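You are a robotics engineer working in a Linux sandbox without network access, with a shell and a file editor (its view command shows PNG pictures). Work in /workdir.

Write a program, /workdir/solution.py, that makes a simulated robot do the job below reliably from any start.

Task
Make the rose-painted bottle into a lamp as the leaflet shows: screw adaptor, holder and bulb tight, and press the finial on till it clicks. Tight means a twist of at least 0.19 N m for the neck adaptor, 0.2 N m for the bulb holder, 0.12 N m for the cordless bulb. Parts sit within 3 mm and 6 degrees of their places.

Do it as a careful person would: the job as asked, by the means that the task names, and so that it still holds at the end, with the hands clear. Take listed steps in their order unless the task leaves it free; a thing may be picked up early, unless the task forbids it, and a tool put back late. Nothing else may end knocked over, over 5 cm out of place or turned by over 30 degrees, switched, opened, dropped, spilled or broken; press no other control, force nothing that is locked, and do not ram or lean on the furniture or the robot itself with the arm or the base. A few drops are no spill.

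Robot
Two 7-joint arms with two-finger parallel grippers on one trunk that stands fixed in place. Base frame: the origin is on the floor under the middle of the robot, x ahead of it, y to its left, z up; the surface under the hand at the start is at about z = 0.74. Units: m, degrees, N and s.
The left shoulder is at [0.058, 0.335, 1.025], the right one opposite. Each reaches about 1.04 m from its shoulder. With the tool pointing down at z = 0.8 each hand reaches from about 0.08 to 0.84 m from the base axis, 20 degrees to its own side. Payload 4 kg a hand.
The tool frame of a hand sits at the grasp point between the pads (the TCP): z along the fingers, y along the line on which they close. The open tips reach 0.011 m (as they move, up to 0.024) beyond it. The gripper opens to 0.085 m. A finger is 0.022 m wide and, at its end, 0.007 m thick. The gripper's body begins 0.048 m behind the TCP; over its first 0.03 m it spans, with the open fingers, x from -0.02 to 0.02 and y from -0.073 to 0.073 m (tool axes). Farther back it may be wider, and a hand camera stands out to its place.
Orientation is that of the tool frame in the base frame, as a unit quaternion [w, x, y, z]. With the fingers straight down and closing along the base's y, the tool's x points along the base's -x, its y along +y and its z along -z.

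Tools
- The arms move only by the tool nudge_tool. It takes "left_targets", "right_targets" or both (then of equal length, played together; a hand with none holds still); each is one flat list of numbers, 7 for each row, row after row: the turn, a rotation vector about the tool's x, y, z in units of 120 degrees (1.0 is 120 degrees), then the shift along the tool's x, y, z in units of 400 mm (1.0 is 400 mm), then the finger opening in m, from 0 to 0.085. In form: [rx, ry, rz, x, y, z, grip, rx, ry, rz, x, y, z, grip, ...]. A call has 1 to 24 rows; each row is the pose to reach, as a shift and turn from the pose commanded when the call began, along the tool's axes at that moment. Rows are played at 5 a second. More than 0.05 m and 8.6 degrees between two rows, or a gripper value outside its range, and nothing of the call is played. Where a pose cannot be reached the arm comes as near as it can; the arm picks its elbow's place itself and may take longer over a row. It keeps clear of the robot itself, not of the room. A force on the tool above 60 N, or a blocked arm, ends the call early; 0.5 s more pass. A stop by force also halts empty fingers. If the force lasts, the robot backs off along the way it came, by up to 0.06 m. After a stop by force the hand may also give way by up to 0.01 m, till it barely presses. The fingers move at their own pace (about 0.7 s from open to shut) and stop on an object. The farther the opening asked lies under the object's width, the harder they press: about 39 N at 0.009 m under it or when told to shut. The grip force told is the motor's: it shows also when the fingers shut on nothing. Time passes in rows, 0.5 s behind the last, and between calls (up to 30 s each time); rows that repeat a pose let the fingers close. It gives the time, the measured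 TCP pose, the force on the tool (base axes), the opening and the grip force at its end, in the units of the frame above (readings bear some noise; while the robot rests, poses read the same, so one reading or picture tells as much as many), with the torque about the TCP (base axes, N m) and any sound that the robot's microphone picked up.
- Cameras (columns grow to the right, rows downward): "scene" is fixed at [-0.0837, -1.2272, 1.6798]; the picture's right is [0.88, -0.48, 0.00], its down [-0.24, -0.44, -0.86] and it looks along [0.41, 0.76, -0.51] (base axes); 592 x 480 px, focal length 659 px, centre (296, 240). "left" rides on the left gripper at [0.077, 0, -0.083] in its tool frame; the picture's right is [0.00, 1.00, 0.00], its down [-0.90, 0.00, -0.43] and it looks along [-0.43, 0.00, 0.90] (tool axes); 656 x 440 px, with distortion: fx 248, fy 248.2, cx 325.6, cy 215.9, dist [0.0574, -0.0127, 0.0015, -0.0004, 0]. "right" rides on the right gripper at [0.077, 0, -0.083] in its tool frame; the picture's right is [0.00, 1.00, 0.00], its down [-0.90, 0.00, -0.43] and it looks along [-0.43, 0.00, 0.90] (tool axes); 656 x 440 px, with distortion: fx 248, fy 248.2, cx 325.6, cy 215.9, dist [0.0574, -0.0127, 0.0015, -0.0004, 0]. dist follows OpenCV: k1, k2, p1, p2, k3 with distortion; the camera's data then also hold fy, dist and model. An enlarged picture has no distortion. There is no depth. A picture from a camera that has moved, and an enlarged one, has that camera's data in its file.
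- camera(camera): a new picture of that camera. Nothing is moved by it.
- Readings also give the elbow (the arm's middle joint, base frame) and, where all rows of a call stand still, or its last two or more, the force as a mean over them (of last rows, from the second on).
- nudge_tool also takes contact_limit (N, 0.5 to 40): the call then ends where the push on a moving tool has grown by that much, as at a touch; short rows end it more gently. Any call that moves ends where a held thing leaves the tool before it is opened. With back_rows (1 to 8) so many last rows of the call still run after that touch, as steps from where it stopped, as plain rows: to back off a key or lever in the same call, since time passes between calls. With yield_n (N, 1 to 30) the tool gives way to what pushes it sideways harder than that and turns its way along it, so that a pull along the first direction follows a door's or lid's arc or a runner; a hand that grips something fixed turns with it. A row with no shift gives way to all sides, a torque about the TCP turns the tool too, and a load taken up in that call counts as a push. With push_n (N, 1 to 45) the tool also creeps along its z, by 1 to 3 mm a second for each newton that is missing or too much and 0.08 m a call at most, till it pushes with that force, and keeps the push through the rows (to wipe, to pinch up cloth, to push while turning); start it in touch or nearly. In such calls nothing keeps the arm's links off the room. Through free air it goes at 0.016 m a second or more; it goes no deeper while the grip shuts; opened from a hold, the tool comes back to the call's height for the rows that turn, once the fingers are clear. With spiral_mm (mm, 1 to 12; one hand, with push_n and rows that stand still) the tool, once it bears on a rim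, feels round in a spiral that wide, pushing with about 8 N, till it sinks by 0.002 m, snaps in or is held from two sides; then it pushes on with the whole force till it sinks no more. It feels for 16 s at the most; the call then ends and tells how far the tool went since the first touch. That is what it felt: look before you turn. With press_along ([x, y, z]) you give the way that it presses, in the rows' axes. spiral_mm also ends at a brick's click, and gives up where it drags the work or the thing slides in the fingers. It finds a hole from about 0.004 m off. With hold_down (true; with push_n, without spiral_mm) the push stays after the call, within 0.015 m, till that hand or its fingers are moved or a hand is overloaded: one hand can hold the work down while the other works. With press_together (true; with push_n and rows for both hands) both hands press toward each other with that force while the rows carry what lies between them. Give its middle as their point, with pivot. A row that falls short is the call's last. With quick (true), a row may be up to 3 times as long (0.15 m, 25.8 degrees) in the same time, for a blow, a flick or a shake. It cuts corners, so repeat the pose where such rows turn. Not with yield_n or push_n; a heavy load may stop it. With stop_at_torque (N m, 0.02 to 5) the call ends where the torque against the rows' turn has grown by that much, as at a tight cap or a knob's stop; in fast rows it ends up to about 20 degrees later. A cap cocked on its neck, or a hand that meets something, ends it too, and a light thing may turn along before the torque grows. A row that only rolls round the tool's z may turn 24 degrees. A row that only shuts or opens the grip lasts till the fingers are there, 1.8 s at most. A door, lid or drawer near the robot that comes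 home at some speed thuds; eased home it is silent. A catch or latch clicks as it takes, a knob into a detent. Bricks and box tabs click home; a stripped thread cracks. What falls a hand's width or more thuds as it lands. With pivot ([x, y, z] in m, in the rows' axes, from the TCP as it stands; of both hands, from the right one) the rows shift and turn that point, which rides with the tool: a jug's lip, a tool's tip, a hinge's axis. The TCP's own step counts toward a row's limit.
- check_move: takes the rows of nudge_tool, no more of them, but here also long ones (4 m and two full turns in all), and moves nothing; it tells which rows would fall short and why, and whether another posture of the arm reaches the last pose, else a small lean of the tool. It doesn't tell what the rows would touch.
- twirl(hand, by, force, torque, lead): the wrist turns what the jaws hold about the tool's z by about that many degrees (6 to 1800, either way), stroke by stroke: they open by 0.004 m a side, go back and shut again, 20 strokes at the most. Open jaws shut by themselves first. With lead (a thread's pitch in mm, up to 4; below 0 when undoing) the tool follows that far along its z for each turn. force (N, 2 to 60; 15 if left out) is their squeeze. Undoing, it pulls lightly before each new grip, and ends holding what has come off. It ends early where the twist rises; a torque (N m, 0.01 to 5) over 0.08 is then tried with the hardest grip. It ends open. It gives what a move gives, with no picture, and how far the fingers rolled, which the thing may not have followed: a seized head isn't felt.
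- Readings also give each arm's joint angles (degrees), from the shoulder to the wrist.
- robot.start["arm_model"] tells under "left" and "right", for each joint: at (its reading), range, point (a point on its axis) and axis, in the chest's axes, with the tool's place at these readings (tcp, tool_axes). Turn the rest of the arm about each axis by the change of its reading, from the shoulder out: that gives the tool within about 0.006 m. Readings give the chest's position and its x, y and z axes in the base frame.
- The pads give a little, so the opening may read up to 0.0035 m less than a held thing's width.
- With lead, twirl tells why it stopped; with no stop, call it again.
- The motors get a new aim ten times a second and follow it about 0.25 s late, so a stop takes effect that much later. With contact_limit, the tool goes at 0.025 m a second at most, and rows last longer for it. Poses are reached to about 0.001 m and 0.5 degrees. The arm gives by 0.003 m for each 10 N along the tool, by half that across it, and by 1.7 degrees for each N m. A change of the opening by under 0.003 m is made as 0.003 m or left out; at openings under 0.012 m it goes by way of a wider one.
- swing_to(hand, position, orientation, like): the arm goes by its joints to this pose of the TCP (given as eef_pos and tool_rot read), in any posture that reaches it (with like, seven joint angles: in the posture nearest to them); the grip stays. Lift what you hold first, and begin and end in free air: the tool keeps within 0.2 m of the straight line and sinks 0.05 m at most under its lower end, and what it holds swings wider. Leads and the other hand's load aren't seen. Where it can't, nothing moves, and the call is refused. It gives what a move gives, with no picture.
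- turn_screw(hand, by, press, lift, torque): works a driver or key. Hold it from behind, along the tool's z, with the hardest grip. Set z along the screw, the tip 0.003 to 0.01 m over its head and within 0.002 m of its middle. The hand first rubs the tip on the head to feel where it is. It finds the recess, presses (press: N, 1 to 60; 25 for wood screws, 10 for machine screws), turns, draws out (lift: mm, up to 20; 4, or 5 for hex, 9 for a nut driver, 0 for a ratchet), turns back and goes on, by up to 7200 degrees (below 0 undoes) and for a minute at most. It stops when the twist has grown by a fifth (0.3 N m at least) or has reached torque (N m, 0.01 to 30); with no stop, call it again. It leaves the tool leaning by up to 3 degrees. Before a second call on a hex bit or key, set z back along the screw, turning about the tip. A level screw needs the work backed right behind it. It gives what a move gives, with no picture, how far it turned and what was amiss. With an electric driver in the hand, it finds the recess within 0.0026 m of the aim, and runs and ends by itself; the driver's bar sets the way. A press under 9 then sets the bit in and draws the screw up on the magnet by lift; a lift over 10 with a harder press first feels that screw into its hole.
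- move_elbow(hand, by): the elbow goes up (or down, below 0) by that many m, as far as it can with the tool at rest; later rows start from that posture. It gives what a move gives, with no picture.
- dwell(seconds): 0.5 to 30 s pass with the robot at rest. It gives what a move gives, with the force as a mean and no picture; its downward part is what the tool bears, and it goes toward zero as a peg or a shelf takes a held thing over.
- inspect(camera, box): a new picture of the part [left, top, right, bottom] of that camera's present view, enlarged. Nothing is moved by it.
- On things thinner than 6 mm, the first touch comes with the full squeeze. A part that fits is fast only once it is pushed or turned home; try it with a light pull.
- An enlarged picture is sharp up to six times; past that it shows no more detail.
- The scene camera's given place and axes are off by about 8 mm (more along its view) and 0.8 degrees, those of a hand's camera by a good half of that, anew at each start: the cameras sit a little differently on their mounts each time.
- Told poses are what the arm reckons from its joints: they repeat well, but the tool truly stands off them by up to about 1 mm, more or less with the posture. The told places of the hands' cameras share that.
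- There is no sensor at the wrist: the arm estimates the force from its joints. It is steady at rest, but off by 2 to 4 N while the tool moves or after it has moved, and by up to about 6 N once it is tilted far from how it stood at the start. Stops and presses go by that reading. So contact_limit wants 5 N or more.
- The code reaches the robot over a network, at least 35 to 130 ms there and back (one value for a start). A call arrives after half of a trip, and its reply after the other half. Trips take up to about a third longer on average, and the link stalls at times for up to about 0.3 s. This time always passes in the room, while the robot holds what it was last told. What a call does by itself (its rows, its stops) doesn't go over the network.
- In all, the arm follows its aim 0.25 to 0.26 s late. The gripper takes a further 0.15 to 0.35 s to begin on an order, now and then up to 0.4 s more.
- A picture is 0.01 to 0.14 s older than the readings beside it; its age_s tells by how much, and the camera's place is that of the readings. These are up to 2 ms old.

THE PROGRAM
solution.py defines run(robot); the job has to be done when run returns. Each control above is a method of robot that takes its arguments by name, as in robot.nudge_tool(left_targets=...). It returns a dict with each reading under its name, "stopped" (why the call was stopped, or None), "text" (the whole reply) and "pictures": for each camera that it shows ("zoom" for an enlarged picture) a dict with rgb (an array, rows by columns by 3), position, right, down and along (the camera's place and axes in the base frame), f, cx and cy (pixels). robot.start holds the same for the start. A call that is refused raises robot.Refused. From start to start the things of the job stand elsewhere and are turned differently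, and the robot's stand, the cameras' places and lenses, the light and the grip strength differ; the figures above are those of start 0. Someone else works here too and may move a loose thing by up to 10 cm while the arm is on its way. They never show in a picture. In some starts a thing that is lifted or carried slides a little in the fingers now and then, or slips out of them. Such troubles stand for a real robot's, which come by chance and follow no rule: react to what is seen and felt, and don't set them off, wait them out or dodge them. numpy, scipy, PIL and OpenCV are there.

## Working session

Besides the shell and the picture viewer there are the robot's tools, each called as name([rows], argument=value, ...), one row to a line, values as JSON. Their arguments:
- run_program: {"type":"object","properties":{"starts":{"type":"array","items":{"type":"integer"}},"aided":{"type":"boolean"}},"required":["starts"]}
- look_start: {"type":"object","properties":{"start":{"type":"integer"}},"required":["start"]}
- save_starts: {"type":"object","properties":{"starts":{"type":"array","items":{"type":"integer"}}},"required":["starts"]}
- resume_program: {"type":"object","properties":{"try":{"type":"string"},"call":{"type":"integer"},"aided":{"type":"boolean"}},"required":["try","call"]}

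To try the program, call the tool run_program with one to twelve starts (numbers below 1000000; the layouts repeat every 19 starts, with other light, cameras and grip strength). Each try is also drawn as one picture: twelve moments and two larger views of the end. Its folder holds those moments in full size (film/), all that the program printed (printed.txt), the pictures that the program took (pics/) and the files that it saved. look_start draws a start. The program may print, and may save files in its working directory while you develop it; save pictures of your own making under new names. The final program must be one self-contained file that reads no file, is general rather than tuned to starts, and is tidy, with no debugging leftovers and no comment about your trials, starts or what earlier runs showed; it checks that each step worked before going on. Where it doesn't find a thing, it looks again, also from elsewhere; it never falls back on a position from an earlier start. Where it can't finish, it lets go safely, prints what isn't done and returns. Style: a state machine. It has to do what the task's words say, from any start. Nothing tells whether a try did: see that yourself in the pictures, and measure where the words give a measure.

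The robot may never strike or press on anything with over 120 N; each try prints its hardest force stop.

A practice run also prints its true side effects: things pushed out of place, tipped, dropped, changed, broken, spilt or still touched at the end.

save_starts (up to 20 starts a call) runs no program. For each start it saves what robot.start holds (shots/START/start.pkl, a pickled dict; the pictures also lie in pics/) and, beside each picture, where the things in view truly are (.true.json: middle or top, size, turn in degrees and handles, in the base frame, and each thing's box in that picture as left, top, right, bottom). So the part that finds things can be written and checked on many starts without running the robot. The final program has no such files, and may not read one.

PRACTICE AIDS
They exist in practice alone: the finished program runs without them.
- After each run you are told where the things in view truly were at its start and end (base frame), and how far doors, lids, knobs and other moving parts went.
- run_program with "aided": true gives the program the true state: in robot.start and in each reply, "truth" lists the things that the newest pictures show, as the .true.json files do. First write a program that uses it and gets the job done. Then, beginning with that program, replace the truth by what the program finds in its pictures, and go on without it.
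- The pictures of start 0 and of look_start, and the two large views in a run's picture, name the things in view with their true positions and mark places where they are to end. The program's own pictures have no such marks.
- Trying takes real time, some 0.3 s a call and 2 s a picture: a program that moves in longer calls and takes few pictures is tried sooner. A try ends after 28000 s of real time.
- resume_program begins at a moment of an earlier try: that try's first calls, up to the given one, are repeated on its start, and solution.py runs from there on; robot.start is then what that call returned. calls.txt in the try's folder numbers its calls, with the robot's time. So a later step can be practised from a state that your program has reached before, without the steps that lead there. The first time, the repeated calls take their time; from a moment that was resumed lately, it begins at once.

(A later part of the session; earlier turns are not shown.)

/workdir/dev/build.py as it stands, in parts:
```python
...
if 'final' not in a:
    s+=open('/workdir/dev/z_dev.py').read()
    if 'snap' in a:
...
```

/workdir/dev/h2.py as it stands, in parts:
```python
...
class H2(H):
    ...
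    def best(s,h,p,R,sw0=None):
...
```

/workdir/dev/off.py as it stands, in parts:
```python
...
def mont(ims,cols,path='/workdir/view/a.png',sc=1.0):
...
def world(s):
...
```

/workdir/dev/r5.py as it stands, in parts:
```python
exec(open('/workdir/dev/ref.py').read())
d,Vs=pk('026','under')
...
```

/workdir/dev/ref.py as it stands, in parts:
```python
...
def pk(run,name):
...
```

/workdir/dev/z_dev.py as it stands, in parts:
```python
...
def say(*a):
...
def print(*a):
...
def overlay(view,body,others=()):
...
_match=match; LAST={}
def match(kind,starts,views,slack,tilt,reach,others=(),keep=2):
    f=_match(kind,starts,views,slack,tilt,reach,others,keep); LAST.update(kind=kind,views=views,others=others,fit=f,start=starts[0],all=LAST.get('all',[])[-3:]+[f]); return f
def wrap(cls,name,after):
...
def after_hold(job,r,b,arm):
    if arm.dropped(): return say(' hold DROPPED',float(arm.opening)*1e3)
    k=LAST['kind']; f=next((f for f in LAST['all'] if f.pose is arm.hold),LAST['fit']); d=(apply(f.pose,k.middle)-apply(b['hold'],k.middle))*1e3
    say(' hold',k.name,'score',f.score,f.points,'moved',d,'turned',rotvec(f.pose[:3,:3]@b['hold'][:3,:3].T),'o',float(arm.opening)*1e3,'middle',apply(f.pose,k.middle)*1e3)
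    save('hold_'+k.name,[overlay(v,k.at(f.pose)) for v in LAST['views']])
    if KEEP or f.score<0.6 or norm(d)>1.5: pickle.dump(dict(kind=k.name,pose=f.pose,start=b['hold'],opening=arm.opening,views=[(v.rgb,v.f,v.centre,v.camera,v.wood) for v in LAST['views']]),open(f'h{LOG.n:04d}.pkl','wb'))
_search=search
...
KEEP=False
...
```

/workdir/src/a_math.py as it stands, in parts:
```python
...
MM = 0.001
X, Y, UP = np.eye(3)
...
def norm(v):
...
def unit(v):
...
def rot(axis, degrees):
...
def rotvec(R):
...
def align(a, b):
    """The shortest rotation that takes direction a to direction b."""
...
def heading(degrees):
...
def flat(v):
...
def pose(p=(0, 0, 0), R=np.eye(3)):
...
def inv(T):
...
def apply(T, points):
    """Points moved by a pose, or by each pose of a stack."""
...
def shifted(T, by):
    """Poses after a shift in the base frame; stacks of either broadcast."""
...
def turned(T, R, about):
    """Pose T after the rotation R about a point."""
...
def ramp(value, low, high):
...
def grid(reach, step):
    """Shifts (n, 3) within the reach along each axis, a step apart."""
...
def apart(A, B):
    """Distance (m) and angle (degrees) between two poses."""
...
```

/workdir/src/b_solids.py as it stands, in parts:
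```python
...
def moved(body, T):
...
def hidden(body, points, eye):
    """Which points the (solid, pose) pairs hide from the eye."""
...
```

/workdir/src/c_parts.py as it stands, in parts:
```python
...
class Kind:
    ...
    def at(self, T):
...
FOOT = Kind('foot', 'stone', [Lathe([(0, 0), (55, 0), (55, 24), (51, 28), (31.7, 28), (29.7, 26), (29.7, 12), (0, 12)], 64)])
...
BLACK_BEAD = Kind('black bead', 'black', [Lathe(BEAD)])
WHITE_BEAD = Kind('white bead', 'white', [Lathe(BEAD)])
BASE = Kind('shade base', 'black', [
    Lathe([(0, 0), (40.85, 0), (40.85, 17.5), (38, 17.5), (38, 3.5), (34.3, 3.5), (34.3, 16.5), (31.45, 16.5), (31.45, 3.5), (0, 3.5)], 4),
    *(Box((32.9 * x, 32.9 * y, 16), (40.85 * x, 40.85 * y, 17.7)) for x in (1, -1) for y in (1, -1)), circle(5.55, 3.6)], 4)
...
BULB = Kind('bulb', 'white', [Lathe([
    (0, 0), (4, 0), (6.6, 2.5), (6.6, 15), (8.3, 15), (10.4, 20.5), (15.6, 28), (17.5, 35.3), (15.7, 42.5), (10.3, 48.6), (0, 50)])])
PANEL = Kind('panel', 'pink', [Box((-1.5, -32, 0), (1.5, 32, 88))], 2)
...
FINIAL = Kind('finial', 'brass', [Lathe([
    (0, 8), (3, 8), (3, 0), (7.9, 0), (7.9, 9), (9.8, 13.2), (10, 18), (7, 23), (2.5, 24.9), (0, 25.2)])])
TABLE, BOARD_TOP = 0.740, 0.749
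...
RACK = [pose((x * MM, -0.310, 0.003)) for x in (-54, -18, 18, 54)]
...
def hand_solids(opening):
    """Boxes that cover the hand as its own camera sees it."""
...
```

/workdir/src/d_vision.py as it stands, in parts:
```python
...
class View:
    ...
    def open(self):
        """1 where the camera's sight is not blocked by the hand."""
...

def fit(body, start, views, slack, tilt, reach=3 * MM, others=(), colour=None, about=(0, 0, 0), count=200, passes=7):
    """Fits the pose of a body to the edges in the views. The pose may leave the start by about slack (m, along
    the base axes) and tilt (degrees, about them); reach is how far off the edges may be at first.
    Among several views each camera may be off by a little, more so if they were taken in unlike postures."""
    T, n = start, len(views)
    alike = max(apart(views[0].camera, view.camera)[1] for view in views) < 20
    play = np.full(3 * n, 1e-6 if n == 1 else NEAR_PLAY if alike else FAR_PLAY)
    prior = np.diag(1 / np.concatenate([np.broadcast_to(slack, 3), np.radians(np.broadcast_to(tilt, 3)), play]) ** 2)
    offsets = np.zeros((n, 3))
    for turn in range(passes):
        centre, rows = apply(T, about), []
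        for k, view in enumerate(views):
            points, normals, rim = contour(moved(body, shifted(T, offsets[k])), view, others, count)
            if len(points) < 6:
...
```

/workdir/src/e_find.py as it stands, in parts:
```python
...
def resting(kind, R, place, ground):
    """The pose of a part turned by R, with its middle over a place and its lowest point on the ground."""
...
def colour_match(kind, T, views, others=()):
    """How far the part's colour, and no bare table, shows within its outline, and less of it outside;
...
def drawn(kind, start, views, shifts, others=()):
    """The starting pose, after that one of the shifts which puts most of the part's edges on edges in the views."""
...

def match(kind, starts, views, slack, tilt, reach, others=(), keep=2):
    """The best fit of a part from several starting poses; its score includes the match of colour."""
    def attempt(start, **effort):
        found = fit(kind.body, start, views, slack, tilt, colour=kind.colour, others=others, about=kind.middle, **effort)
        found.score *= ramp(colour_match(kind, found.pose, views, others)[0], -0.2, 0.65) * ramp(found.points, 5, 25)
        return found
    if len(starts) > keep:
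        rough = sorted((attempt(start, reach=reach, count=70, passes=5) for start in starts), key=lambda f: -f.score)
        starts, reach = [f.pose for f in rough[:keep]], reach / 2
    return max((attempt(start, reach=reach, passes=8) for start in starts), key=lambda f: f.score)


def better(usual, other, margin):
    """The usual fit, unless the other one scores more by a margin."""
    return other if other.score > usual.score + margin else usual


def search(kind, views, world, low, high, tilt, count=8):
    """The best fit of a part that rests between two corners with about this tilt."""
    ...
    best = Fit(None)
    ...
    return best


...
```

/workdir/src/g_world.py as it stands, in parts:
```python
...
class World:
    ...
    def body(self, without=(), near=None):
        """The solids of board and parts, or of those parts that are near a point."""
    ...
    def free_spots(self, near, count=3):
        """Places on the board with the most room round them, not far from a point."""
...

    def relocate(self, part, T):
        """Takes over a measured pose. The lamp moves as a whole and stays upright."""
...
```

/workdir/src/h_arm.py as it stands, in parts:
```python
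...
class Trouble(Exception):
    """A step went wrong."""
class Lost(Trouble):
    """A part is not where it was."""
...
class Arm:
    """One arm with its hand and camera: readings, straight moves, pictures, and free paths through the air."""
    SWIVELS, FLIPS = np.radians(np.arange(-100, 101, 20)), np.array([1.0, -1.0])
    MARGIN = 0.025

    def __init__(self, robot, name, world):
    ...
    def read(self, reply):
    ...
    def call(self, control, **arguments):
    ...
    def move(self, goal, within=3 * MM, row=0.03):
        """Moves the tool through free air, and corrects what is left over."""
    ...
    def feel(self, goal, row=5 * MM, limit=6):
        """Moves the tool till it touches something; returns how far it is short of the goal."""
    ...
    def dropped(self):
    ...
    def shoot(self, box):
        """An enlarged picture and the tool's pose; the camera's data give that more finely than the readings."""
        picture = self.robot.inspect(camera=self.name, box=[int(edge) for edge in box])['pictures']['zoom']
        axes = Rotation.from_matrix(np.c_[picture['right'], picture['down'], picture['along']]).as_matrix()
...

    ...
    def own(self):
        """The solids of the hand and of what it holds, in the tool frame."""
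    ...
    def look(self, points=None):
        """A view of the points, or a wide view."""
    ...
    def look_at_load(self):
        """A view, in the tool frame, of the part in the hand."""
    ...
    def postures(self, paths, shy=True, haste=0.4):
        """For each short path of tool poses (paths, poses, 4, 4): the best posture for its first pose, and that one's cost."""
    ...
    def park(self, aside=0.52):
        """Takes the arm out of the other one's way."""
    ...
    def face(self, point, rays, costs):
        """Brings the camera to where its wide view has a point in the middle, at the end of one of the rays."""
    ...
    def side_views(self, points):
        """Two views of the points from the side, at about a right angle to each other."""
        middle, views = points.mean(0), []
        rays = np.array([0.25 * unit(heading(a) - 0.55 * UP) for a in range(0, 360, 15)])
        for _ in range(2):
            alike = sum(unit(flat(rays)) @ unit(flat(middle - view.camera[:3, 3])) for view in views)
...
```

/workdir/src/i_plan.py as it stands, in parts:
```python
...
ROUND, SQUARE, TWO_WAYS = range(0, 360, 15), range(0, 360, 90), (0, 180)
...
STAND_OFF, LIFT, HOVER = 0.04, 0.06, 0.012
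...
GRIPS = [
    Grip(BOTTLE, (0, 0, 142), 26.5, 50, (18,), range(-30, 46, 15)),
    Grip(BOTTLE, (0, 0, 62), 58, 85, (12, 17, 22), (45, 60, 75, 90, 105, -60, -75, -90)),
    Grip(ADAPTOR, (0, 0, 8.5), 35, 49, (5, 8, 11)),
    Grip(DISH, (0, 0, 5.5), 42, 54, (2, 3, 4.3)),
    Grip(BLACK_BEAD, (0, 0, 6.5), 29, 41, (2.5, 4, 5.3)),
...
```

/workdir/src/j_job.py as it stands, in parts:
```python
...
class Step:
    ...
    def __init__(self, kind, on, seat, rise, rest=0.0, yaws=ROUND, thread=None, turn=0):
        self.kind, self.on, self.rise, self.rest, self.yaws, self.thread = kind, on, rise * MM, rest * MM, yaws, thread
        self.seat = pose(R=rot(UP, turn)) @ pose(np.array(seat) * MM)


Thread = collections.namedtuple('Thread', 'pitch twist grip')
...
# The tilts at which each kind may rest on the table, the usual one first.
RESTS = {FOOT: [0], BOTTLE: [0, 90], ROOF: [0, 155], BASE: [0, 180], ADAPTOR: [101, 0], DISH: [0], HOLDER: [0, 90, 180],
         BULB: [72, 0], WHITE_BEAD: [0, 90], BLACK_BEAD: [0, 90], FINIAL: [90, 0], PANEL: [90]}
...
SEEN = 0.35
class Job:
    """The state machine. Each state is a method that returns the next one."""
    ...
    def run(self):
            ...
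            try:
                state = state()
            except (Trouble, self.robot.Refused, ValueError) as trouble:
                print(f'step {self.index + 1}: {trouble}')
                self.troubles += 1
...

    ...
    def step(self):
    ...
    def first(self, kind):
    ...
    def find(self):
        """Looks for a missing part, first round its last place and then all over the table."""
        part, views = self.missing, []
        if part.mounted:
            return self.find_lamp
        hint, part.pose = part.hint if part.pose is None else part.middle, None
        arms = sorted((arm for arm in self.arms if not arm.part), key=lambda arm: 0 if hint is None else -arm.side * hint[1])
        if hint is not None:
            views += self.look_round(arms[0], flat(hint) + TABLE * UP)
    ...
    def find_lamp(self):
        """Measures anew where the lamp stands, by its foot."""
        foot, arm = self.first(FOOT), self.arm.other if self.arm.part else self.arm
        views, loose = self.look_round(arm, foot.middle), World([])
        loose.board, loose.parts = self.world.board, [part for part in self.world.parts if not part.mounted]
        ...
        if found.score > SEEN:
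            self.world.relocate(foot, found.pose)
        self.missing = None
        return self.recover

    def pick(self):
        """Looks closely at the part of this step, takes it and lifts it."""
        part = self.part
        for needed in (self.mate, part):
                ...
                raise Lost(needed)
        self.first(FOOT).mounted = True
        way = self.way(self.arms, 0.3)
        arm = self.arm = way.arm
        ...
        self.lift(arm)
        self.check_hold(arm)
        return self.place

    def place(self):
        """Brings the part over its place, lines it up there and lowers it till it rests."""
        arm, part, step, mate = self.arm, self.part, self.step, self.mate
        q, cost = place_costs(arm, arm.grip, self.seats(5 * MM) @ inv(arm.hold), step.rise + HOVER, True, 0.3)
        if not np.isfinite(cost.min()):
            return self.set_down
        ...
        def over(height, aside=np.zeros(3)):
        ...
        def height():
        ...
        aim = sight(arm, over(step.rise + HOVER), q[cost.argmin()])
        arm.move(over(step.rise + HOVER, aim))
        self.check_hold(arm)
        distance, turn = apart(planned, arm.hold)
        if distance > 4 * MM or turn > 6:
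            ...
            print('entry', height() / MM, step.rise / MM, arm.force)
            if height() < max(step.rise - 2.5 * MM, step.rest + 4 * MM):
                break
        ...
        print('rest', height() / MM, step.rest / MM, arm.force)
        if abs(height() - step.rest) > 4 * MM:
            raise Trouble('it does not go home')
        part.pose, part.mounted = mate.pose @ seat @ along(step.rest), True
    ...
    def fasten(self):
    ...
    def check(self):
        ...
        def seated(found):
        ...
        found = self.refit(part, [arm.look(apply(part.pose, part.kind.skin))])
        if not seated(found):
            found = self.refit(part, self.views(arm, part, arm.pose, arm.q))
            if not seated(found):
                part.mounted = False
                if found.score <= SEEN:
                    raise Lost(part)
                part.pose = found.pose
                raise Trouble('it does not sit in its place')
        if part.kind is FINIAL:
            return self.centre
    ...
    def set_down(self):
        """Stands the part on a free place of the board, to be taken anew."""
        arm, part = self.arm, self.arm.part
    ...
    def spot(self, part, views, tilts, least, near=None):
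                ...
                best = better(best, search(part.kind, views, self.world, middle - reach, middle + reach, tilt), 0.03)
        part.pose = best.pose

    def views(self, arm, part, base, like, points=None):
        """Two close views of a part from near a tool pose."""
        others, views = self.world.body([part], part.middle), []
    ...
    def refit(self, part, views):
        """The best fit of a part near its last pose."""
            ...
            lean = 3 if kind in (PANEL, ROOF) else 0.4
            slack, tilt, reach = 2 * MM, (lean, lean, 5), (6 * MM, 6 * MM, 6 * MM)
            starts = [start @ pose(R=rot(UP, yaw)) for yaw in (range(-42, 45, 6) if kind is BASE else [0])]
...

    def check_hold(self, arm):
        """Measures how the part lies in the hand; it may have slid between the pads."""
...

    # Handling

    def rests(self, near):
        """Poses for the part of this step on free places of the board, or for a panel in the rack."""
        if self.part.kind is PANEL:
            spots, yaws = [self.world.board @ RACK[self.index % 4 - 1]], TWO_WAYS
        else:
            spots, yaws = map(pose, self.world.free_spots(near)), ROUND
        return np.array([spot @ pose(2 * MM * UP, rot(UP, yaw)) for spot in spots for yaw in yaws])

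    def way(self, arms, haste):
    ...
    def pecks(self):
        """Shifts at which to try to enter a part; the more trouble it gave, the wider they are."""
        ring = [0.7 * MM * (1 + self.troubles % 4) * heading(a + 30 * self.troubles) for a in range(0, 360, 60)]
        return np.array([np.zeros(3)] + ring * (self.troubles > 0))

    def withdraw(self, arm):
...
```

View /workdir/view/a.png

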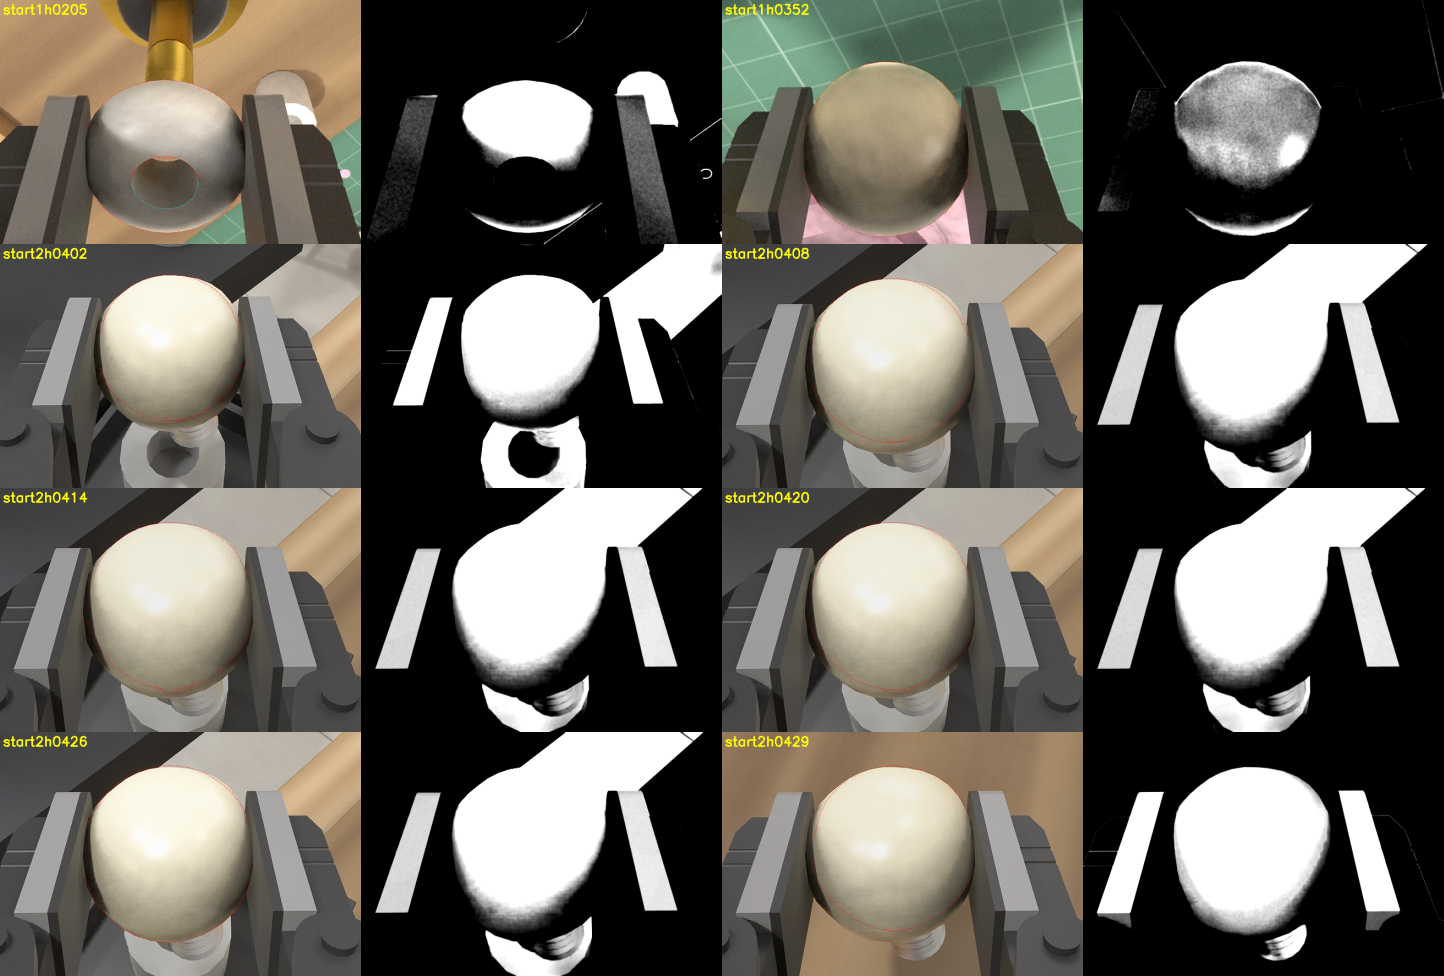

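```bash
cd /workdir; python - <<'E'
s=open('src/e_find.py').read()
s=s.replace('''def match(kind, starts, views, slack, tilt, reach, others=(), keep=2):
    """The best fit of a part from several starting poses; its score includes the match of colour."""
    def attempt(start, **effort):
        found = fit(kind.body, start, views, slack, tilt, colour=kind.colour, others=others, about=kind.middle, **effort)
        found.score *= ramp(colour_match(kind, found.pose, views, others)[0], -0.2, 0.65) * ramp(found.points, 5, 25)
        return found
    if len(starts) > keep:
        rough = sorted((attempt(start, reach=reach, count=70, passes=5) for start in starts), key=lambda f: -f.score)
        starts, reach = [f.pose for f in rough[:keep]], reach / 2
''','''def match(kind, starts, views, slack, tilt, reach, others=(), shaded=False):
    """The best fit of a part from several starting poses; unless it is shaded, its score includes the match of colour."""
    def attempt(start, **effort):
        found = fit(kind.body, start, views, slack, tilt, colour=kind.colour, others=others, about=kind.middle, **effort)
        found.score *= ramp(found.points, 5, 25) * (shaded or ramp(colour_match(kind, found.pose, views, others)[0], -0.2, 0.65))
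        return found
    if len(starts) > 2:
        rough = sorted((attempt(start, reach=reach, count=70, passes=5) for start in starts), key=lambda f: -f.score)
        starts, reach = [f.pose for f in rough[:2 + len(starts) // 15]], reach / 2
''')
s=s.replace('''def search(kind, views''','''def match_load(kind, hold, pinch, views):
    """The best fit of a part that is pinched at one of its points; between the pads it may have slid, swung and, if round, rolled."""
    found = match(kind, [hold], views, (1.5 * MM, MM, MM), (2, 6, 2), 2 * MM, shaded=True)
    if found.score > 0.8 and len(views) == 1:
        return found
    across, rolls = np.cross(Y, hold[:3, 2]), range(-24, 25, 12) if kind in (BULB, FINIAL, WHITE_BEAD, BLACK_BEAD) else [0]
    starts = [turned(hold, rot(Y, swing) @ rot(across, roll), apply(hold, pinch)) for swing in range(-30, 31, 10) for roll in rolls]
    starts = [drawn(kind, start, views, grid((0.009, 0, 0.009), 0.0015)) for start in starts]
    lean = 6 if len(rolls) > 1 else 2
    return better(found, match(kind, starts, views, (3 * MM, MM, 3 * MM), (lean, 8, lean), 2 * MM, shaded=True), 0.06 / len(views))


def search(kind, views''')
open('src/e_find.py','w').write(s)
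E
cat > /tmp/a.py <<'E'
exec(open('/workdir/dev/ref.py').read())
K={k.name:k for k in RESTS}; ims=[]
for f in sorted(glob.glob('/workdir/runs/034*/h*.pkl')):
    r=f.split('/')[-2]; d,Vs=pk(r,os.path.basename(f)[:-4]); k=K[d['kind']]
    g=next(g for g in GRIPS if g.kind is k and abs(g.width-d['opening'])<8*MM)
    if k is BASE and apply(d['start'],g.point)[1]>0.02 or k is BASE and apply(d['start'],g.point)[1]<-0.02: g=GRIPS[7]
    t0=time.time(); e=match_load(k,d['start'],g.point,Vs)
    print(r[4:],f[-9:-4],k.name,round(e.score,2),'moved',((apply(e.pose,g.point)-apply(d['start'],g.point))*1e3).round(1),'turn',rotvec(align(d['start'][:3,2],e.pose[:3,2])).round(1),'z',e.pose[:3,2].round(2),'| old',((apply(d['pose'],g.point)-apply(d['start'],g.point))*1e3).round(1),f'{time.time()-t0:.1f}s')
    if r.endswith('2'):
        im=overlay(Vs[0],k.at(e.pose),gamma=0.8); cv2.putText(im,r[4:]+f[-9:-4],(5,25),0,.8,(255,255,0),2); ims+=[im]
mont(ims[:16],4,sc=0.57)
E
python /tmp/a.py
```

```text
start1 h0205 white bead 0.82 moved [ 0.1  0.  -0.1] turn [-0. -0. -0.] z [ 0.01 -0.   -1.  ] | old [ 0.1  0.  -0.1] 0.0s
start1 h0293 bulb holder 0.73 moved [-0.6  0.2  0.4] turn [ 0.2 -0.9 -0. ] z [ 0.02  0.01 -1.  ] | old [-0.6  0.2  0.4] 0.2s
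start1 h0352 bulb 0.89 moved [ 1.  -0.2 -0.3] turn [-0.1  1.5 -0.1] z [ 0.86 -0.01 -0.52] | old [ 1.  -0.2 -0.3] 0.0s
start2 h0134 dish 0.89 moved [-1.8 -0.   0.3] turn [ 0.3  0.  -0. ] z [-0.01  0.   -1.  ] | old [-1.8 -0.   0.3] 0.0s
start2 h0179 black bead 0.75 moved [ 0.1 -0.  -0.1] turn [ 0.4 -0.3  0. ] z [ 0.02  0.01 -1.  ] | old [ 0.1 -0.  -0.1] 0.6s
start2 h0211 white bead 0.85 moved [ 0.2 -0.  -4.2] turn [0.1 0.2 0. ] z [ 0.01  0.01 -1.  ] | old [ 0.2 -0.  -4.2] 0.5s
start2 h0250 black bead 0.83 moved [-0.2 -0.3 -0.9] turn [-0.1 -1.   0. ] z [ 0.02 -0.01 -1.  ] | old [-0.2 -0.3 -0.9] 0.0s
start2 h0256 black bead 0.78 moved [ 0.2 -0.1 -3.6] turn [1.  0.5 0. ] z [ 0.01  0.01 -1.  ] | old [-1.4 -0.1 -1.5] 0.6s
start2 h0287 shade base 0.75 moved [ 0.2 -0.3  3.7] turn [0.3 0.1 0. ] z [-0.  0. -1.] | old [ 0.1 -0.5  9.5] 0.2s
start2 h0402 bulb 0.78 moved [ 0.2  0.1 -0.5] turn [-2.3  1.1 -8.5] z [ 0.95 -0.16 -0.27] | old [-4.8 -0.2  7.3] 0.6s
start2 h0408 bulb 0.73 moved [ 4.7  0.2 -7.6] turn [ -5.2  -9.3 -10.2] z [ 0.94 -0.21 -0.28] | old [0. 0. 0.] 0.6s
start2 h0414 bulb 0.73 moved [ 3.   0.  -5.9] turn [ 0.1  9.1 -0.2] z [ 0.82 -0.02 -0.58] | old [ 1.6  0.4 -2.3] 0.6s
start2 h0420 bulb 0.73 moved [ 4.8  0.2 -7.7] turn [ -4.9 -10.7  -9.6] z [ 0.94 -0.2  -0.26] | old [ 1.7  0.4 -2.5] 0.7s
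start2 h0426 bulb 0.75 moved [ 3.1  0.1 -6.4] turn [ 0.8 33.   0.3] z [ 0.51 -0.   -0.86] | old [ 3.8  0.1 -6.4] 0.6s
start2 h0429 bulb 0.74 moved [ 4.2  0.3 -7.2] turn [-1.1 -2.9 -2.1] z [ 0.92 -0.06 -0.4 ] | old [ 0.5  0.7 -0.5] 0.6s
start2 h0460 bulb 0.66 moved [0.5 0.3 0.5] turn [ 0.  -0.3  0. ] z [ 0.87  0.01 -0.5 ] | old [0.6 0.2 0.5] 0.6s
start2 h0469 bulb 0.79 moved [ 0.4  0.2 -0.1] turn [0.2 2.  0.3] z [ 0.85  0.01 -0.53] | old [-5.2 -0.6  8.7] 0.5s
start2 h0475 bulb 0.85 moved [ 5.8  0.9 -8.8] turn [  1.1 -21.5   0.5] z [ 0.76  0.02 -0.65] | old [ 5.8  0.9 -8.8] 0.6s
start2 h0482 bulb 0.86 moved [ 0.1 -0.1 -0. ] turn [-0.4  2.2 -0.4] z [ 0.74 -0.   -0.67] | old [ 0.1 -0.1 -0. ] 0.0s
start3 h0197 white bead 0.7 moved [-0.2 -0.4 -0. ] turn [ 0.1 -1.3  0. ] z [ 0.02 -0.   -1.  ] | old [-0.2 -0.4 -0. ] 0.6s
start3 h0262 shade base 0.8 moved [-0.1  0.   1. ] turn [-0.2 -0.1  0. ] z [-0.  0. -1.] | old [-0.5  0.2  1.3] 0.0s
start3 h0295 bulb holder 0.88 moved [-1.4  0.1  0.4] turn [-0.1 -0.3 -0. ] z [ 0.5   0.   -0.87] | old [-1.4  0.1  0.4] 0.0s
start3 h0361 bulb 0.86 moved [-0.   0.1  0.3] turn [ 0.1 -0.4  0.2] z [ 0.87  0.01 -0.49] | old [-0.   0.1  0.3] 0.0s
start4 h0187 white bead 0.82 moved [2.  0.7 0. ] turn [-0.4  1.  -0.6] z [ 0.86 -0.02 -0.51] | old [2.  0.7 0. ] 0.0s
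start4 h0282 bulb holder 0.77 moved [-1.3 -0.3  1.7] turn [ 0.1 -1.1  0. ] z [ 0.02 -0.   -1.  ] | old [-1.3 -0.3  1.7] 0.2s
start4 h0289 bulb holder 0.78 moved [0. 0. 0.] turn [-0.1  0.1 -0. ] z [ 0.01 -0.   -1.  ] | old [0. 0. 0.] 0.2s
start4 h0350 bulb 0.79 moved [ 0.1 -0.2  0.3] turn [-0.   0.8 -0. ] z [ 0.7  -0.   -0.71] | old [ 0.1 -0.2  0.3] 0.6s
```

View /workdir/view/a.png

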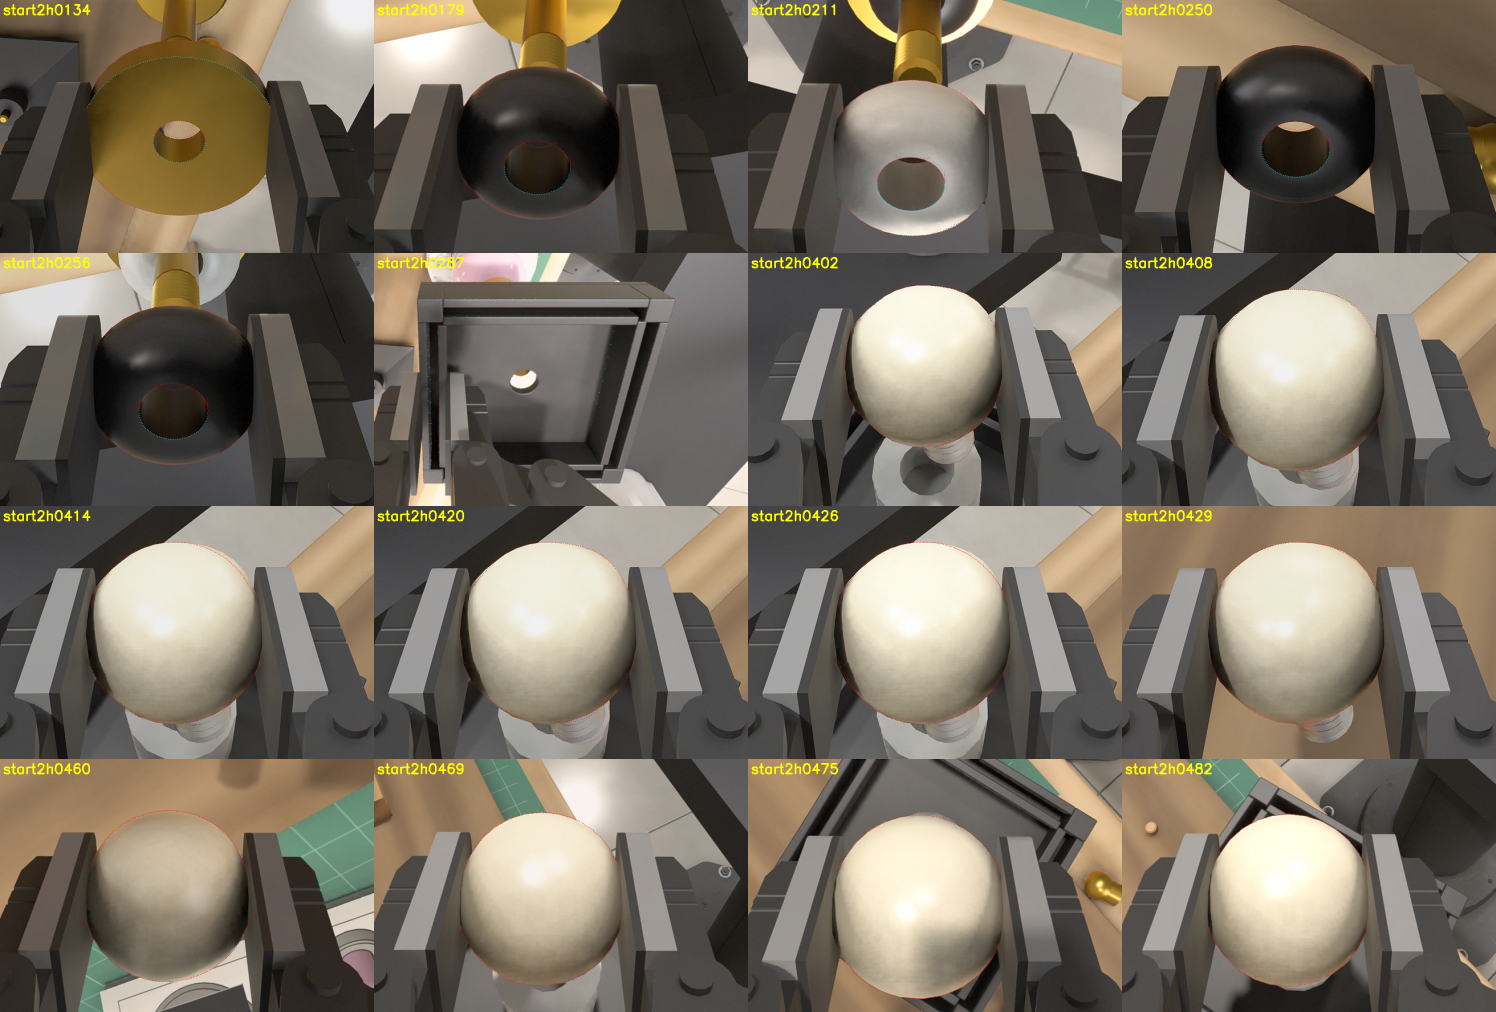

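```bash
cd /workdir; python - <<'E'
import re
def sub(path,*pairs):
    s=open(path).read()
    for a,b in pairs:
        assert s.count(a)==1,(path,a,s.count(a))
        s=s.replace(a,b)
    open(path,'w').write(s)
sub('src/d_vision.py',
("about=(0, 0, 0), count=200, passes=7):","about=(0, 0, 0), count=200, passes=7, tied=False):"),
("Among several views each camera may be off by a little, more so if they were taken in unlike postures.","Among several views each camera may be off by a little, more so if they are from unlike postures and not tied together."),
("alike = max(apart(","alike = tied or max(apart("))
s=open('src/e_find.py').read()
a=s.index("def match(kind"); b=s.index("def better(")
s=s[:a]+'''def match(kind, starts, views, slack, tilt, reach, others=(), held=False):
    """The best fit of a part from several starting poses. Its score includes the match of colour, unless the fingers shade it."""
    def attempt(start, **effort):
        found = fit(kind.body, start, views, slack, tilt, colour=kind.colour, others=others, about=kind.middle, tied=held, **effort)
        found.score *= ramp(found.points, 5, 25) * (held or ramp(colour_match(kind, found.pose, views, others)[0], -0.2, 0.65))
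        return found
    if len(starts) > 2:
        rough = sorted((attempt(start, reach=reach, count=70, passes=5) for start in starts), key=lambda f: -f.score)
        starts, reach = [f.pose for f in rough[:2 + len(starts) // 15]], reach / 2
    return max((attempt(start, reach=reach, passes=8) for start in starts), key=lambda f: f.score)


'''+s[b:]
a=s.index("def match_load("); b=s.index("def search(")
s=s[:a]+'''def match_load(kind, hold, pinch, views):
    """The best fit of a part that is pinched at one of its points; between the pads it may have slid, swung and, if round, rolled."""
    rolls, lean = (range(-24, 25, 12), 6) if kind in (BULB, FINIAL, WHITE_BEAD, BLACK_BEAD) else ([0], 2)
    found, across = match(kind, [hold], views, (1.5 * MM, MM, MM), (2, 6, 2), 2 * MM, held=True), np.cross(Y, hold[:3, 2])
    for twists in ([(0, 0)], itertools.product(range(-30, 31, 10), rolls)):
        if found.score < 0.8 or len(views) > 1:
            starts = [turned(hold, rot(Y, swing) @ rot(across, roll), apply(hold, pinch)) for swing, roll in twists]
            starts = [drawn(kind, start, views, grid((0.009, 0, 0.009), 0.0015)) for start in starts]
            other = match(kind, starts, views, (3 * MM, MM, 3 * MM), (lean, 8, lean), 2 * MM, held=True)
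            found = better(found, other, 0.05 if len(views) == 1 else 0.02)
    return found


'''+s[b:]
open('src/e_find.py','w').write(s)
sub('src/g_world.py',
('''    def relocate(self, part, T):''','''    def settle(self):
        """Sets the lamp back on the board, so that errors of height do not add up."""
        foot = self.parts[-1]
        if foot.mounted:
            self.relocate(foot, pose(flat(foot.middle) + BOARD_TOP * UP))

    def relocate(self, part, T):'''))
sub('src/h_arm.py',
('''        """An enlarged picture and the tool's pose; the camera's data give that more finely than the readings."""
''','''        """An enlarged picture, once the arm has come to rest; its camera's data give the tool's pose more finely than the readings."""
        self.call('dwell', seconds=0.5)
'''),
('''    MARGIN = 0.025
''','''    SIDE_RAYS = np.array([0.25 * unit(heading(a) - 0.55 * UP) for a in range(0, 360, 15)])
    MARGIN = 0.025
'''),
('''        middle, views = points.mean(0), []
        rays = np.array([0.25 * unit(heading(a) - 0.55 * UP) for a in range(0, 360, 15)])
''','''        middle, rays, views = points.mean(0), self.SIDE_RAYS, []
'''))
sub('src/j_job.py',
('''        self.seat = pose(R=rot(UP, turn)) @ pose(np.array(seat) * MM)
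''','''        self.seat = pose(R=rot(UP, turn)) @ pose(np.array(seat) * MM)
        self.highest = self.rest + min(4 * MM, 0.8 * (self.rise - self.rest))
'''),
('''            try:
                state = state()
''','''            try:
                self.world.settle()
                state = state()
'''),
('''        part, views = self.missing, []
        if part.mounted:
            return self.find_lamp
''','''        part, views = self.missing, []
'''),
('''        """Measures anew where the lamp stands, by its foot."""
        foot, arm = self.first(FOOT), self.arm.other if self.arm.part else self.arm
''','''        """Measures anew where the lamp stands, by its foot, and looks whether its newest part is still on it."""
        foot, part, arm = self.first(FOOT), self.part, self.arm.other if self.arm.part else self.arm
'''),
('''            self.world.relocate(foot, found.pose)
        self.missing = None
        return self.recover
''','''            self.world.relocate(foot, found.pose)
            self.world.settle()
        self.missing = None
        if part.mounted and self.refit(part, arm.side_views(apply(part.pose, part.kind.skin))).score < SEEN:
            self.missing, part.mounted = part, False
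        return self.recover
'''),
('''        self.first(FOOT).mounted = True
        way''','''        way'''),
('''        arm, part, step, mate = self.arm, self.part, self.step, self.mate
        q, cost''','''        arm, part, step, mate = self.arm, self.part, self.step, self.mate
        arm.other.park()
        q, cost'''),
('''        arm.move(over(step.rise + HOVER, aim))
        self.check_hold(arm)
''','''        arm.move(over(step.rise + HOVER, aim))
        self.check_hold(arm, watched=part.kind is BULB or self.troubles > 0)
'''),
("max(step.rise - 2.5 * MM, step.rest + 4 * MM):","max(step.rise - 2.5 * MM, step.highest):"),
("        if abs(height() - step.rest) > 4 * MM:\n","        if not step.rest - 3 * MM < height() < step.highest:\n"),
('''            if not seated(found):
                part.mounted = False
                if found.score <= SEEN:
                    raise Lost(part)
                part.pose = found.pose
''','''            if found.score <= SEEN:
                raise Lost(part)
            if not seated(found):
                part.pose, part.mounted = found.pose, False
'''),
('''        """Stands the part on a free place of the board, to be taken anew."""''','''        """Puts the part on a free place of the board, to be taken anew."""'''),
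('''        self.check_hold(arm)
        arm.move(shifted(rests[cost.argmin()], 0.01 * UP) @ inv(arm.hold))
        arm.feel(shifted(arm.pose, -0.02 * UP), row=2 * MM)
''','''        arm.feel(shifted(arm.pose, -(LIFT + 0.012) * UP), row=3 * MM)
'''),
('''            return self.find
        if self.arm.part:
            return self.place if self.troubles % 4 else self.set_down
''','''            return self.find_lamp if self.missing.mounted else self.find
        if self.arm.part:
            return self.set_down if self.troubles == 5 and self.part.kind is not PANEL else self.place
'''),
('''        part.pose = best.pose
''','''        part.pose = best.pose
        if part.kind is FOOT and best.pose is not None:
            part.pose, part.mounted = pose(flat(part.middle) + BOARD_TOP * UP), True
'''),
("slack, tilt, reach = 2 * MM, (lean, lean, 5)","slack, tilt, reach = (2 * MM, 2 * MM, 1.2 * MM), (lean, lean, 5)"),
('''            spots, yaws = [self.world.board @ RACK[self.index % 4 - 1]], TWO_WAYS
        else:
            spots, yaws = map(pose, self.world.free_spots(near)), ROUND
        return np.array([spot @ pose(2 * MM * UP, rot(UP, yaw)) for spot in spots for yaw in yaws])
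''','''            return np.array([self.world.board @ RACK[self.index % 4 - 1] @ pose(2 * MM * UP, rot(UP, yaw)) for yaw in TWO_WAYS])
        leans = [rot(heading(a), RESTS[BULB][0]) for a in range(0, 360, 45)] if self.part.kind is BULB else [np.eye(3)]
        return np.array([resting(self.part.kind, lean @ rot(UP, yaw), spot, BOARD_TOP + 2 * MM)
                         for spot in self.world.free_spots(near) for lean in leans for yaw in ROUND])
'''),
('''        ring = [0.7 * MM * (1 + self.troubles % 4) * heading(a + 30 * self.troubles) for a in range(0, 360, 60)]
        return np.array([np.zeros(3)] + ring * (self.troubles > 0))
''','''        ring = [0.8 * MM * (1 + self.troubles // 4) * heading(a + 45 * self.troubles) for a in SQUARE]
        return np.array([np.zeros(3)] + ring * (self.troubles > 1)) @ self.mate.pose[:3, :3].T
'''),
("DISH: [0],","DISH: [0, 180],"))
s=open('src/j_job.py').read()
a=s.index("    def check_hold("); b=s.index("    # Handling")
s=s[:a]+'''    def check_hold(self, arm, watched=False):
        """Measures how the part lies in the hand, since it may have slid; if watched, with the other hand's camera too."""
        views = [self.watch(arm)] if watched and not arm.dropped() else []
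        views.append(arm.look_at_load())
        if arm.dropped():
            raise Trouble('it slipped out of the hand')
        found = match_load(arm.part.kind, arm.hold, arm.grip.point, views)
        if found.score < SEEN:
            raise Trouble('it is not seen in the hand')
        arm.hold = found.pose

    def watch(self, arm):
        """A view of the held part from the side, in the tool frame; the part that takes it ties the two arms' frames together."""
        mate, skin, held = self.mate, arm.part.kind.skin, arm.pose @ arm.hold
        end = apply(held, skin[skin[:, 2] < 0.02])
        screens = moved(hand_solids(arm.opening), arm.pose) + self.world.body(near=mate.middle)
        arm.other.face(end.mean(0), Arm.SIDE_RAYS, [
            8 * hidden(screens, end, end.mean(0) - ray).mean() - 4 * (unit(flat(ray)) @ arm.pose[:3, 1]) ** 2 for ray in Arm.SIDE_RAYS])
        view = arm.other.look(np.concatenate([apply(held, skin), apply(mate.pose, mate.kind.skin)]))
        view.own += moved(arm.own(), arm.pose)
        found = self.refit(mate, [view])
        if found.score < SEEN:
            raise Lost(mate)
        view.camera, view.own = inv(arm.pose) @ mate.pose @ inv(found.pose) @ view.camera, moved(screens, inv(arm.pose))
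        return view

'''+s[b:]
open('src/j_job.py','w').write(s)
sub('dev/z_dev.py',
('''def match(kind,starts,views,slack,tilt,reach,others=(),keep=2):
    f=_match(kind,starts,views,slack,tilt,reach,others,keep);''','''def match(kind,starts,views,slack,tilt,reach,others=(),held=False):
    f=_match(kind,starts,views,slack,tilt,reach,others,held);'''),
("say(' hold',k.name,'score'","say(' hold',k.name,len(LAST['views']),'score'"),
("if KEEP or f.score<0.6 or norm(d)>1.5:","if KEEP or f.score<0.6 or norm(d)>1.5 or len(LAST['views'])>1:"),
("start=b['hold'],opening=arm.opening,","start=b['hold'],opening=arm.opening,pinch=arm.grip.point,"))
E
python dev/build.py; grep -n "def place" -A48 src/j_job.py | head -60
```

```text
2072 lines
176:    def place(self):
177-        """Brings the part over its place, lines it up there and lowers it till it rests."""
178-        arm, part, step, mate = self.arm, self.part, self.step, self.mate
179-        arm.other.park()
180-        q, cost = place_costs(arm, arm.grip, self.seats(5 * MM) @ inv(arm.hold), step.rise + HOVER, True, 0.3)
181-        if not np.isfinite(cost.min()):
182-            return self.set_down
183-        seat, planned = step.seat @ pose(R=rot(UP, step.yaws[cost.argmin()])), arm.hold
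184-
185-        def over(height, aside=np.zeros(3)):
186-            return shifted(mate.pose @ seat @ along(height) @ inv(arm.hold), aside)
187-
188-        def height():
189-            return (inv(mate.pose @ seat) @ arm.pose @ arm.hold)[2, 3]
190-
191-        sight = self.sight_shade if part.kind is ROOF else self.sight_mate
192-        aim = sight(arm, over(step.rise + HOVER), q[cost.argmin()])
193-        arm.move(over(step.rise + HOVER, aim))
194-        self.check_hold(arm, watched=part.kind is BULB or self.troubles > 0)
195-        distance, turn = apart(planned, arm.hold)
196-        if distance > 4 * MM or turn > 6:
197-            return self.place
198-        for aside in aim + self.pecks():
199-            arm.move(over(step.rise + 3 * MM, aside), within=0.25 * MM)
200-            arm.feel(over(step.rise - 4 * MM, aside), row=MM)
201-            print('entry', height() / MM, step.rise / MM, arm.force)
202-            if height() < max(step.rise - 2.5 * MM, step.highest):
203-                break
204-            arm.move(over(step.rise + 4 * MM, aside))
205-        else:
206-            raise Trouble('it does not enter')
207-        if aim.any():
208-            arm.move(over(step.rise - 4 * MM, aside - aim))
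209-        if height() > step.rest + 8 * MM:
210-            arm.feel(over(step.rest + 3 * MM, aside - aim))
211-        arm.feel(over(step.rest - 4 * MM, aside - aim), row=MM)
212-        print('rest', height() / MM, step.rest / MM, arm.force)
213-        if not step.rest - 3 * MM < height() < step.highest:
214-            raise Trouble('it does not go home')
215-        part.pose, part.mounted = mate.pose @ seat @ along(step.rest), True
216-        arm.let_go()
217-        return self.fasten()
218-
219-    def fasten(self):
220-        return self.screw if self.step.thread else self.press if self.part.kind is FINIAL else self.check
221-
222-    def screw(self):
223-        """Takes the part from above and twirls it tight, while the other hand steadies the bottle."""
224-        part, (pitch, twist, grip) = self.part, self.step.thread
```

```bash
cd /workdir; cat > dev/sub.py <<'E'
def sub(path,*pairs):
    s=open('/workdir/'+path).read()
    for a,b in pairs:
        assert s.count(a)==1,(path,a,s.count(a))
        s=s.replace(a,b)
    open('/workdir/'+path,'w').write(s)
def cut(path,a,b,new):
    s=open('/workdir/'+path).read(); i=s.index(a); j=s.index(b,i+1) if b else len(s)
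    open('/workdir/'+path,'w').write(s[:i]+new+s[j:])
E
python - <<'E'
exec(open('dev/sub.py').read())
sub('src/j_job.py',
('''        if distance > 4 * MM or turn > 6:
            return self.place
''','''        if distance > 3 * MM or turn > 6:
            raise Trouble('it slid in the hand')
'''),
('''        views = [self.watch(arm)] if watched and not arm.dropped() else []
        views.append(arm.look_at_load())
''','''        views = []
        if watched and not arm.dropped():
            with contextlib.suppress(Trouble):
                views.append(self.watch(arm))
        views.append(arm.look_at_load())
'''),
('''                part.pose, part.mounted = found.pose, False
''','''                if self.fasten() == self.check:
                    part.pose, part.mounted = found.pose, False
'''))
E
cat > dev/exp.py <<'E'
_ch=Job.check_hold
def ch(self,arm,watched=None): return _ch(self,arm,watched=watched is not None)
Job.check_hold=ch
E
python dev/build.py x=dev/exp.py stop=1,screw
```

```text
2081 lines
```

run_program(starts=[5,9], aided=true)

```text
start 5: the program ran to its end; ended at 166 s after 114 calls; force stops 0; side effects: none; picture: runs/036_start5/film.png
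truly, at the start (base frame, m): lamp foot middle [0.331, 0.035, 0.763], turned -41.0 degrees; lamp bottle middle [0.535, 0.202, 0.824], turned -81.0 degrees; brass dish middle [0.575, -0.075, 0.752], turned 87.0 degrees; wooden bead middle [0.373, 0.292, 0.755], turned 5.0 degrees; wooden bead middle [0.559, -0.194, 0.755], turned -70.0 degrees; wooden bead middle [0.323, 0.369, 0.755], turned 116.0 degrees; shade base middle [0.421, 0.206, 0.758], turned 75.0 degrees; shade panel middle [0.362, -0.27, 0.796], turned -91.0 degrees; shade panel middle [0.398, -0.27, 0.796], turned -91.0 degrees; shade panel middle [0.434, -0.271, 0.796], turned -91.0 degrees; shade panel middle [0.47, -0.272, 0.796], turned -91.0 degrees; shade roof middle [0.458, 0.344, 0.769], turned -91.0 degrees; neck adaptor middle [0.511, -0.151, 0.762], turned -86.0 degrees; bulb holder middle [0.475, -0.05, 0.766], turned -29.0 degrees; cordless bulb middle [0.526, -0.314, 0.76], turned -124.0 degrees; finial middle [0.483, 0.085, 0.759], turned -93.0 degrees
truly, at the end (base frame, m): lamp foot middle [0.331, 0.035, 0.763], turned -40.0 degrees; lamp bottle middle [0.331, 0.035, 0.836], turned -106.0 degrees; brass dish middle [0.575, -0.075, 0.752], turned 87.0 degrees; wooden bead middle [0.373, 0.292, 0.755], turned 5.0 degrees; wooden bead middle [0.559, -0.194, 0.755], turned -70.0 degrees; wooden bead middle [0.323, 0.369, 0.755], turned 116.0 degrees; shade base middle [0.421, 0.206, 0.758], turned 75.0 degrees; shade panel middle [0.362, -0.27, 0.796], turned -91.0 degrees; shade panel middle [0.398, -0.27, 0.796], turned -91.0 degrees; shade panel middle [0.434, -0.271, 0.796], turned -91.0 degrees; shade panel middle [0.47, -0.272, 0.796], turned -91.0 degrees; shade roof middle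 [0.458, 0.344, 0.769], turned -91.0 degrees; neck adaptor middle [0.331, 0.035, 0.944], turned -5.0 degrees; bulb holder middle [0.475, -0.05, 0.766], turned -29.0 degrees; cordless bulb middle [0.526, -0.314, 0.76], turned -124.0 degrees; finial middle [0.483, 0.085, 0.759], turned -93.0 degrees
[114 166s] END index 1 real 254 wait 232 pics 25

start 9: the program ran to its end; ended at 381 s after 212 calls; force stops 0; side effects: lamp bottle is still touched; picture: runs/036_start9/film.png
truly, at the start (base frame, m): lamp foot middle [0.63, 0.034, 0.763], turned 77.0 degrees; lamp bottle middle [0.79, 0.258, 0.769], turned -89.0 degrees; brass dish middle [0.65, -0.223, 0.753], turned 68.0 degrees; wooden bead middle [0.593, 0.133, 0.755], turned -40.0 degrees; wooden bead middle [0.391, -0.243, 0.755], turned 140.0 degrees; wooden bead middle [0.412, 0.063, 0.755], turned -40.0 degrees; shade base middle [0.432, 0.384, 0.758], turned -83.0 degrees; shade panel middle [0.481, -0.265, 0.796], turned -90.0 degrees; shade panel middle [0.517, -0.265, 0.796], turned -90.0 degrees; shade panel middle [0.553, -0.265, 0.796], turned -90.0 degrees; shade panel middle [0.589, -0.265, 0.796], turned -90.0 degrees; shade roof middle [0.565, 0.35, 0.769], turned -90.0 degrees; neck adaptor middle [0.436, -0.066, 0.762], turned 73.0 degrees; bulb holder middle [0.459, -0.19, 0.766], turned -95.0 degrees; cordless bulb middle [0.502, -0.105, 0.762], turned 112.0 degrees; finial middle [0.444, 0.203, 0.759], turned 33.0 degrees
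truly, at the end (base frame, m): lamp foot middle [0.63, 0.034, 0.763], turned 77.0 degrees; lamp bottle middle [0.317, 0.335, 1.098], turned 110.0 degrees; brass dish middle [0.65, -0.223, 0.753], turned 68.0 degrees; wooden bead middle [0.593, 0.133, 0.755], turned -40.0 degrees; wooden bead middle [0.391, -0.243, 0.755], turned 140.0 degrees; wooden bead middle [0.412, 0.063, 0.755], turned -40.0 degrees; shade base middle [0.432, 0.384, 0.758], turned -83.0 degrees; shade panel middle [0.481, -0.265, 0.796], turned -90.0 degrees; shade panel middle [0.517, -0.265, 0.796], turned -90.0 degrees; shade panel middle [0.553, -0.265, 0.796], turned -90.0 degrees; shade panel middle [0.589, -0.265, 0.796], turned -90.0 degrees; shade roof middle [0.565, 0.35, 0.769], turned -90.0 degrees; neck adaptor middle [0.436, -0.066, 0.762], turned 73.0 degrees; bulb holder middle [0.459, -0.19, 0.766], turned -95.0 degrees; cordless bulb middle [0.502, -0.105, 0.762], turned 112.0 degrees; finial middle [0.444, 0.203, 0.759], turned 33.0 degrees
[54 86s] step 1: the foot is not where it was
[76 128s] step 1: the foot is not where it was
[97 167s] step 1: the foot is not where it was
[118 206s] step 1: the foot is not where it was
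[139 247s] step 1: the foot is not where it was
[151 270s] step 1: no way to set it down
[160 288s] step 1: the foot is not where it was
[184 330s] step 1: the foot is not where it was
[205 371s] step 1: the foot is not where it was
[208 381s] END index 0 real 582 wait 550 pics 50
```

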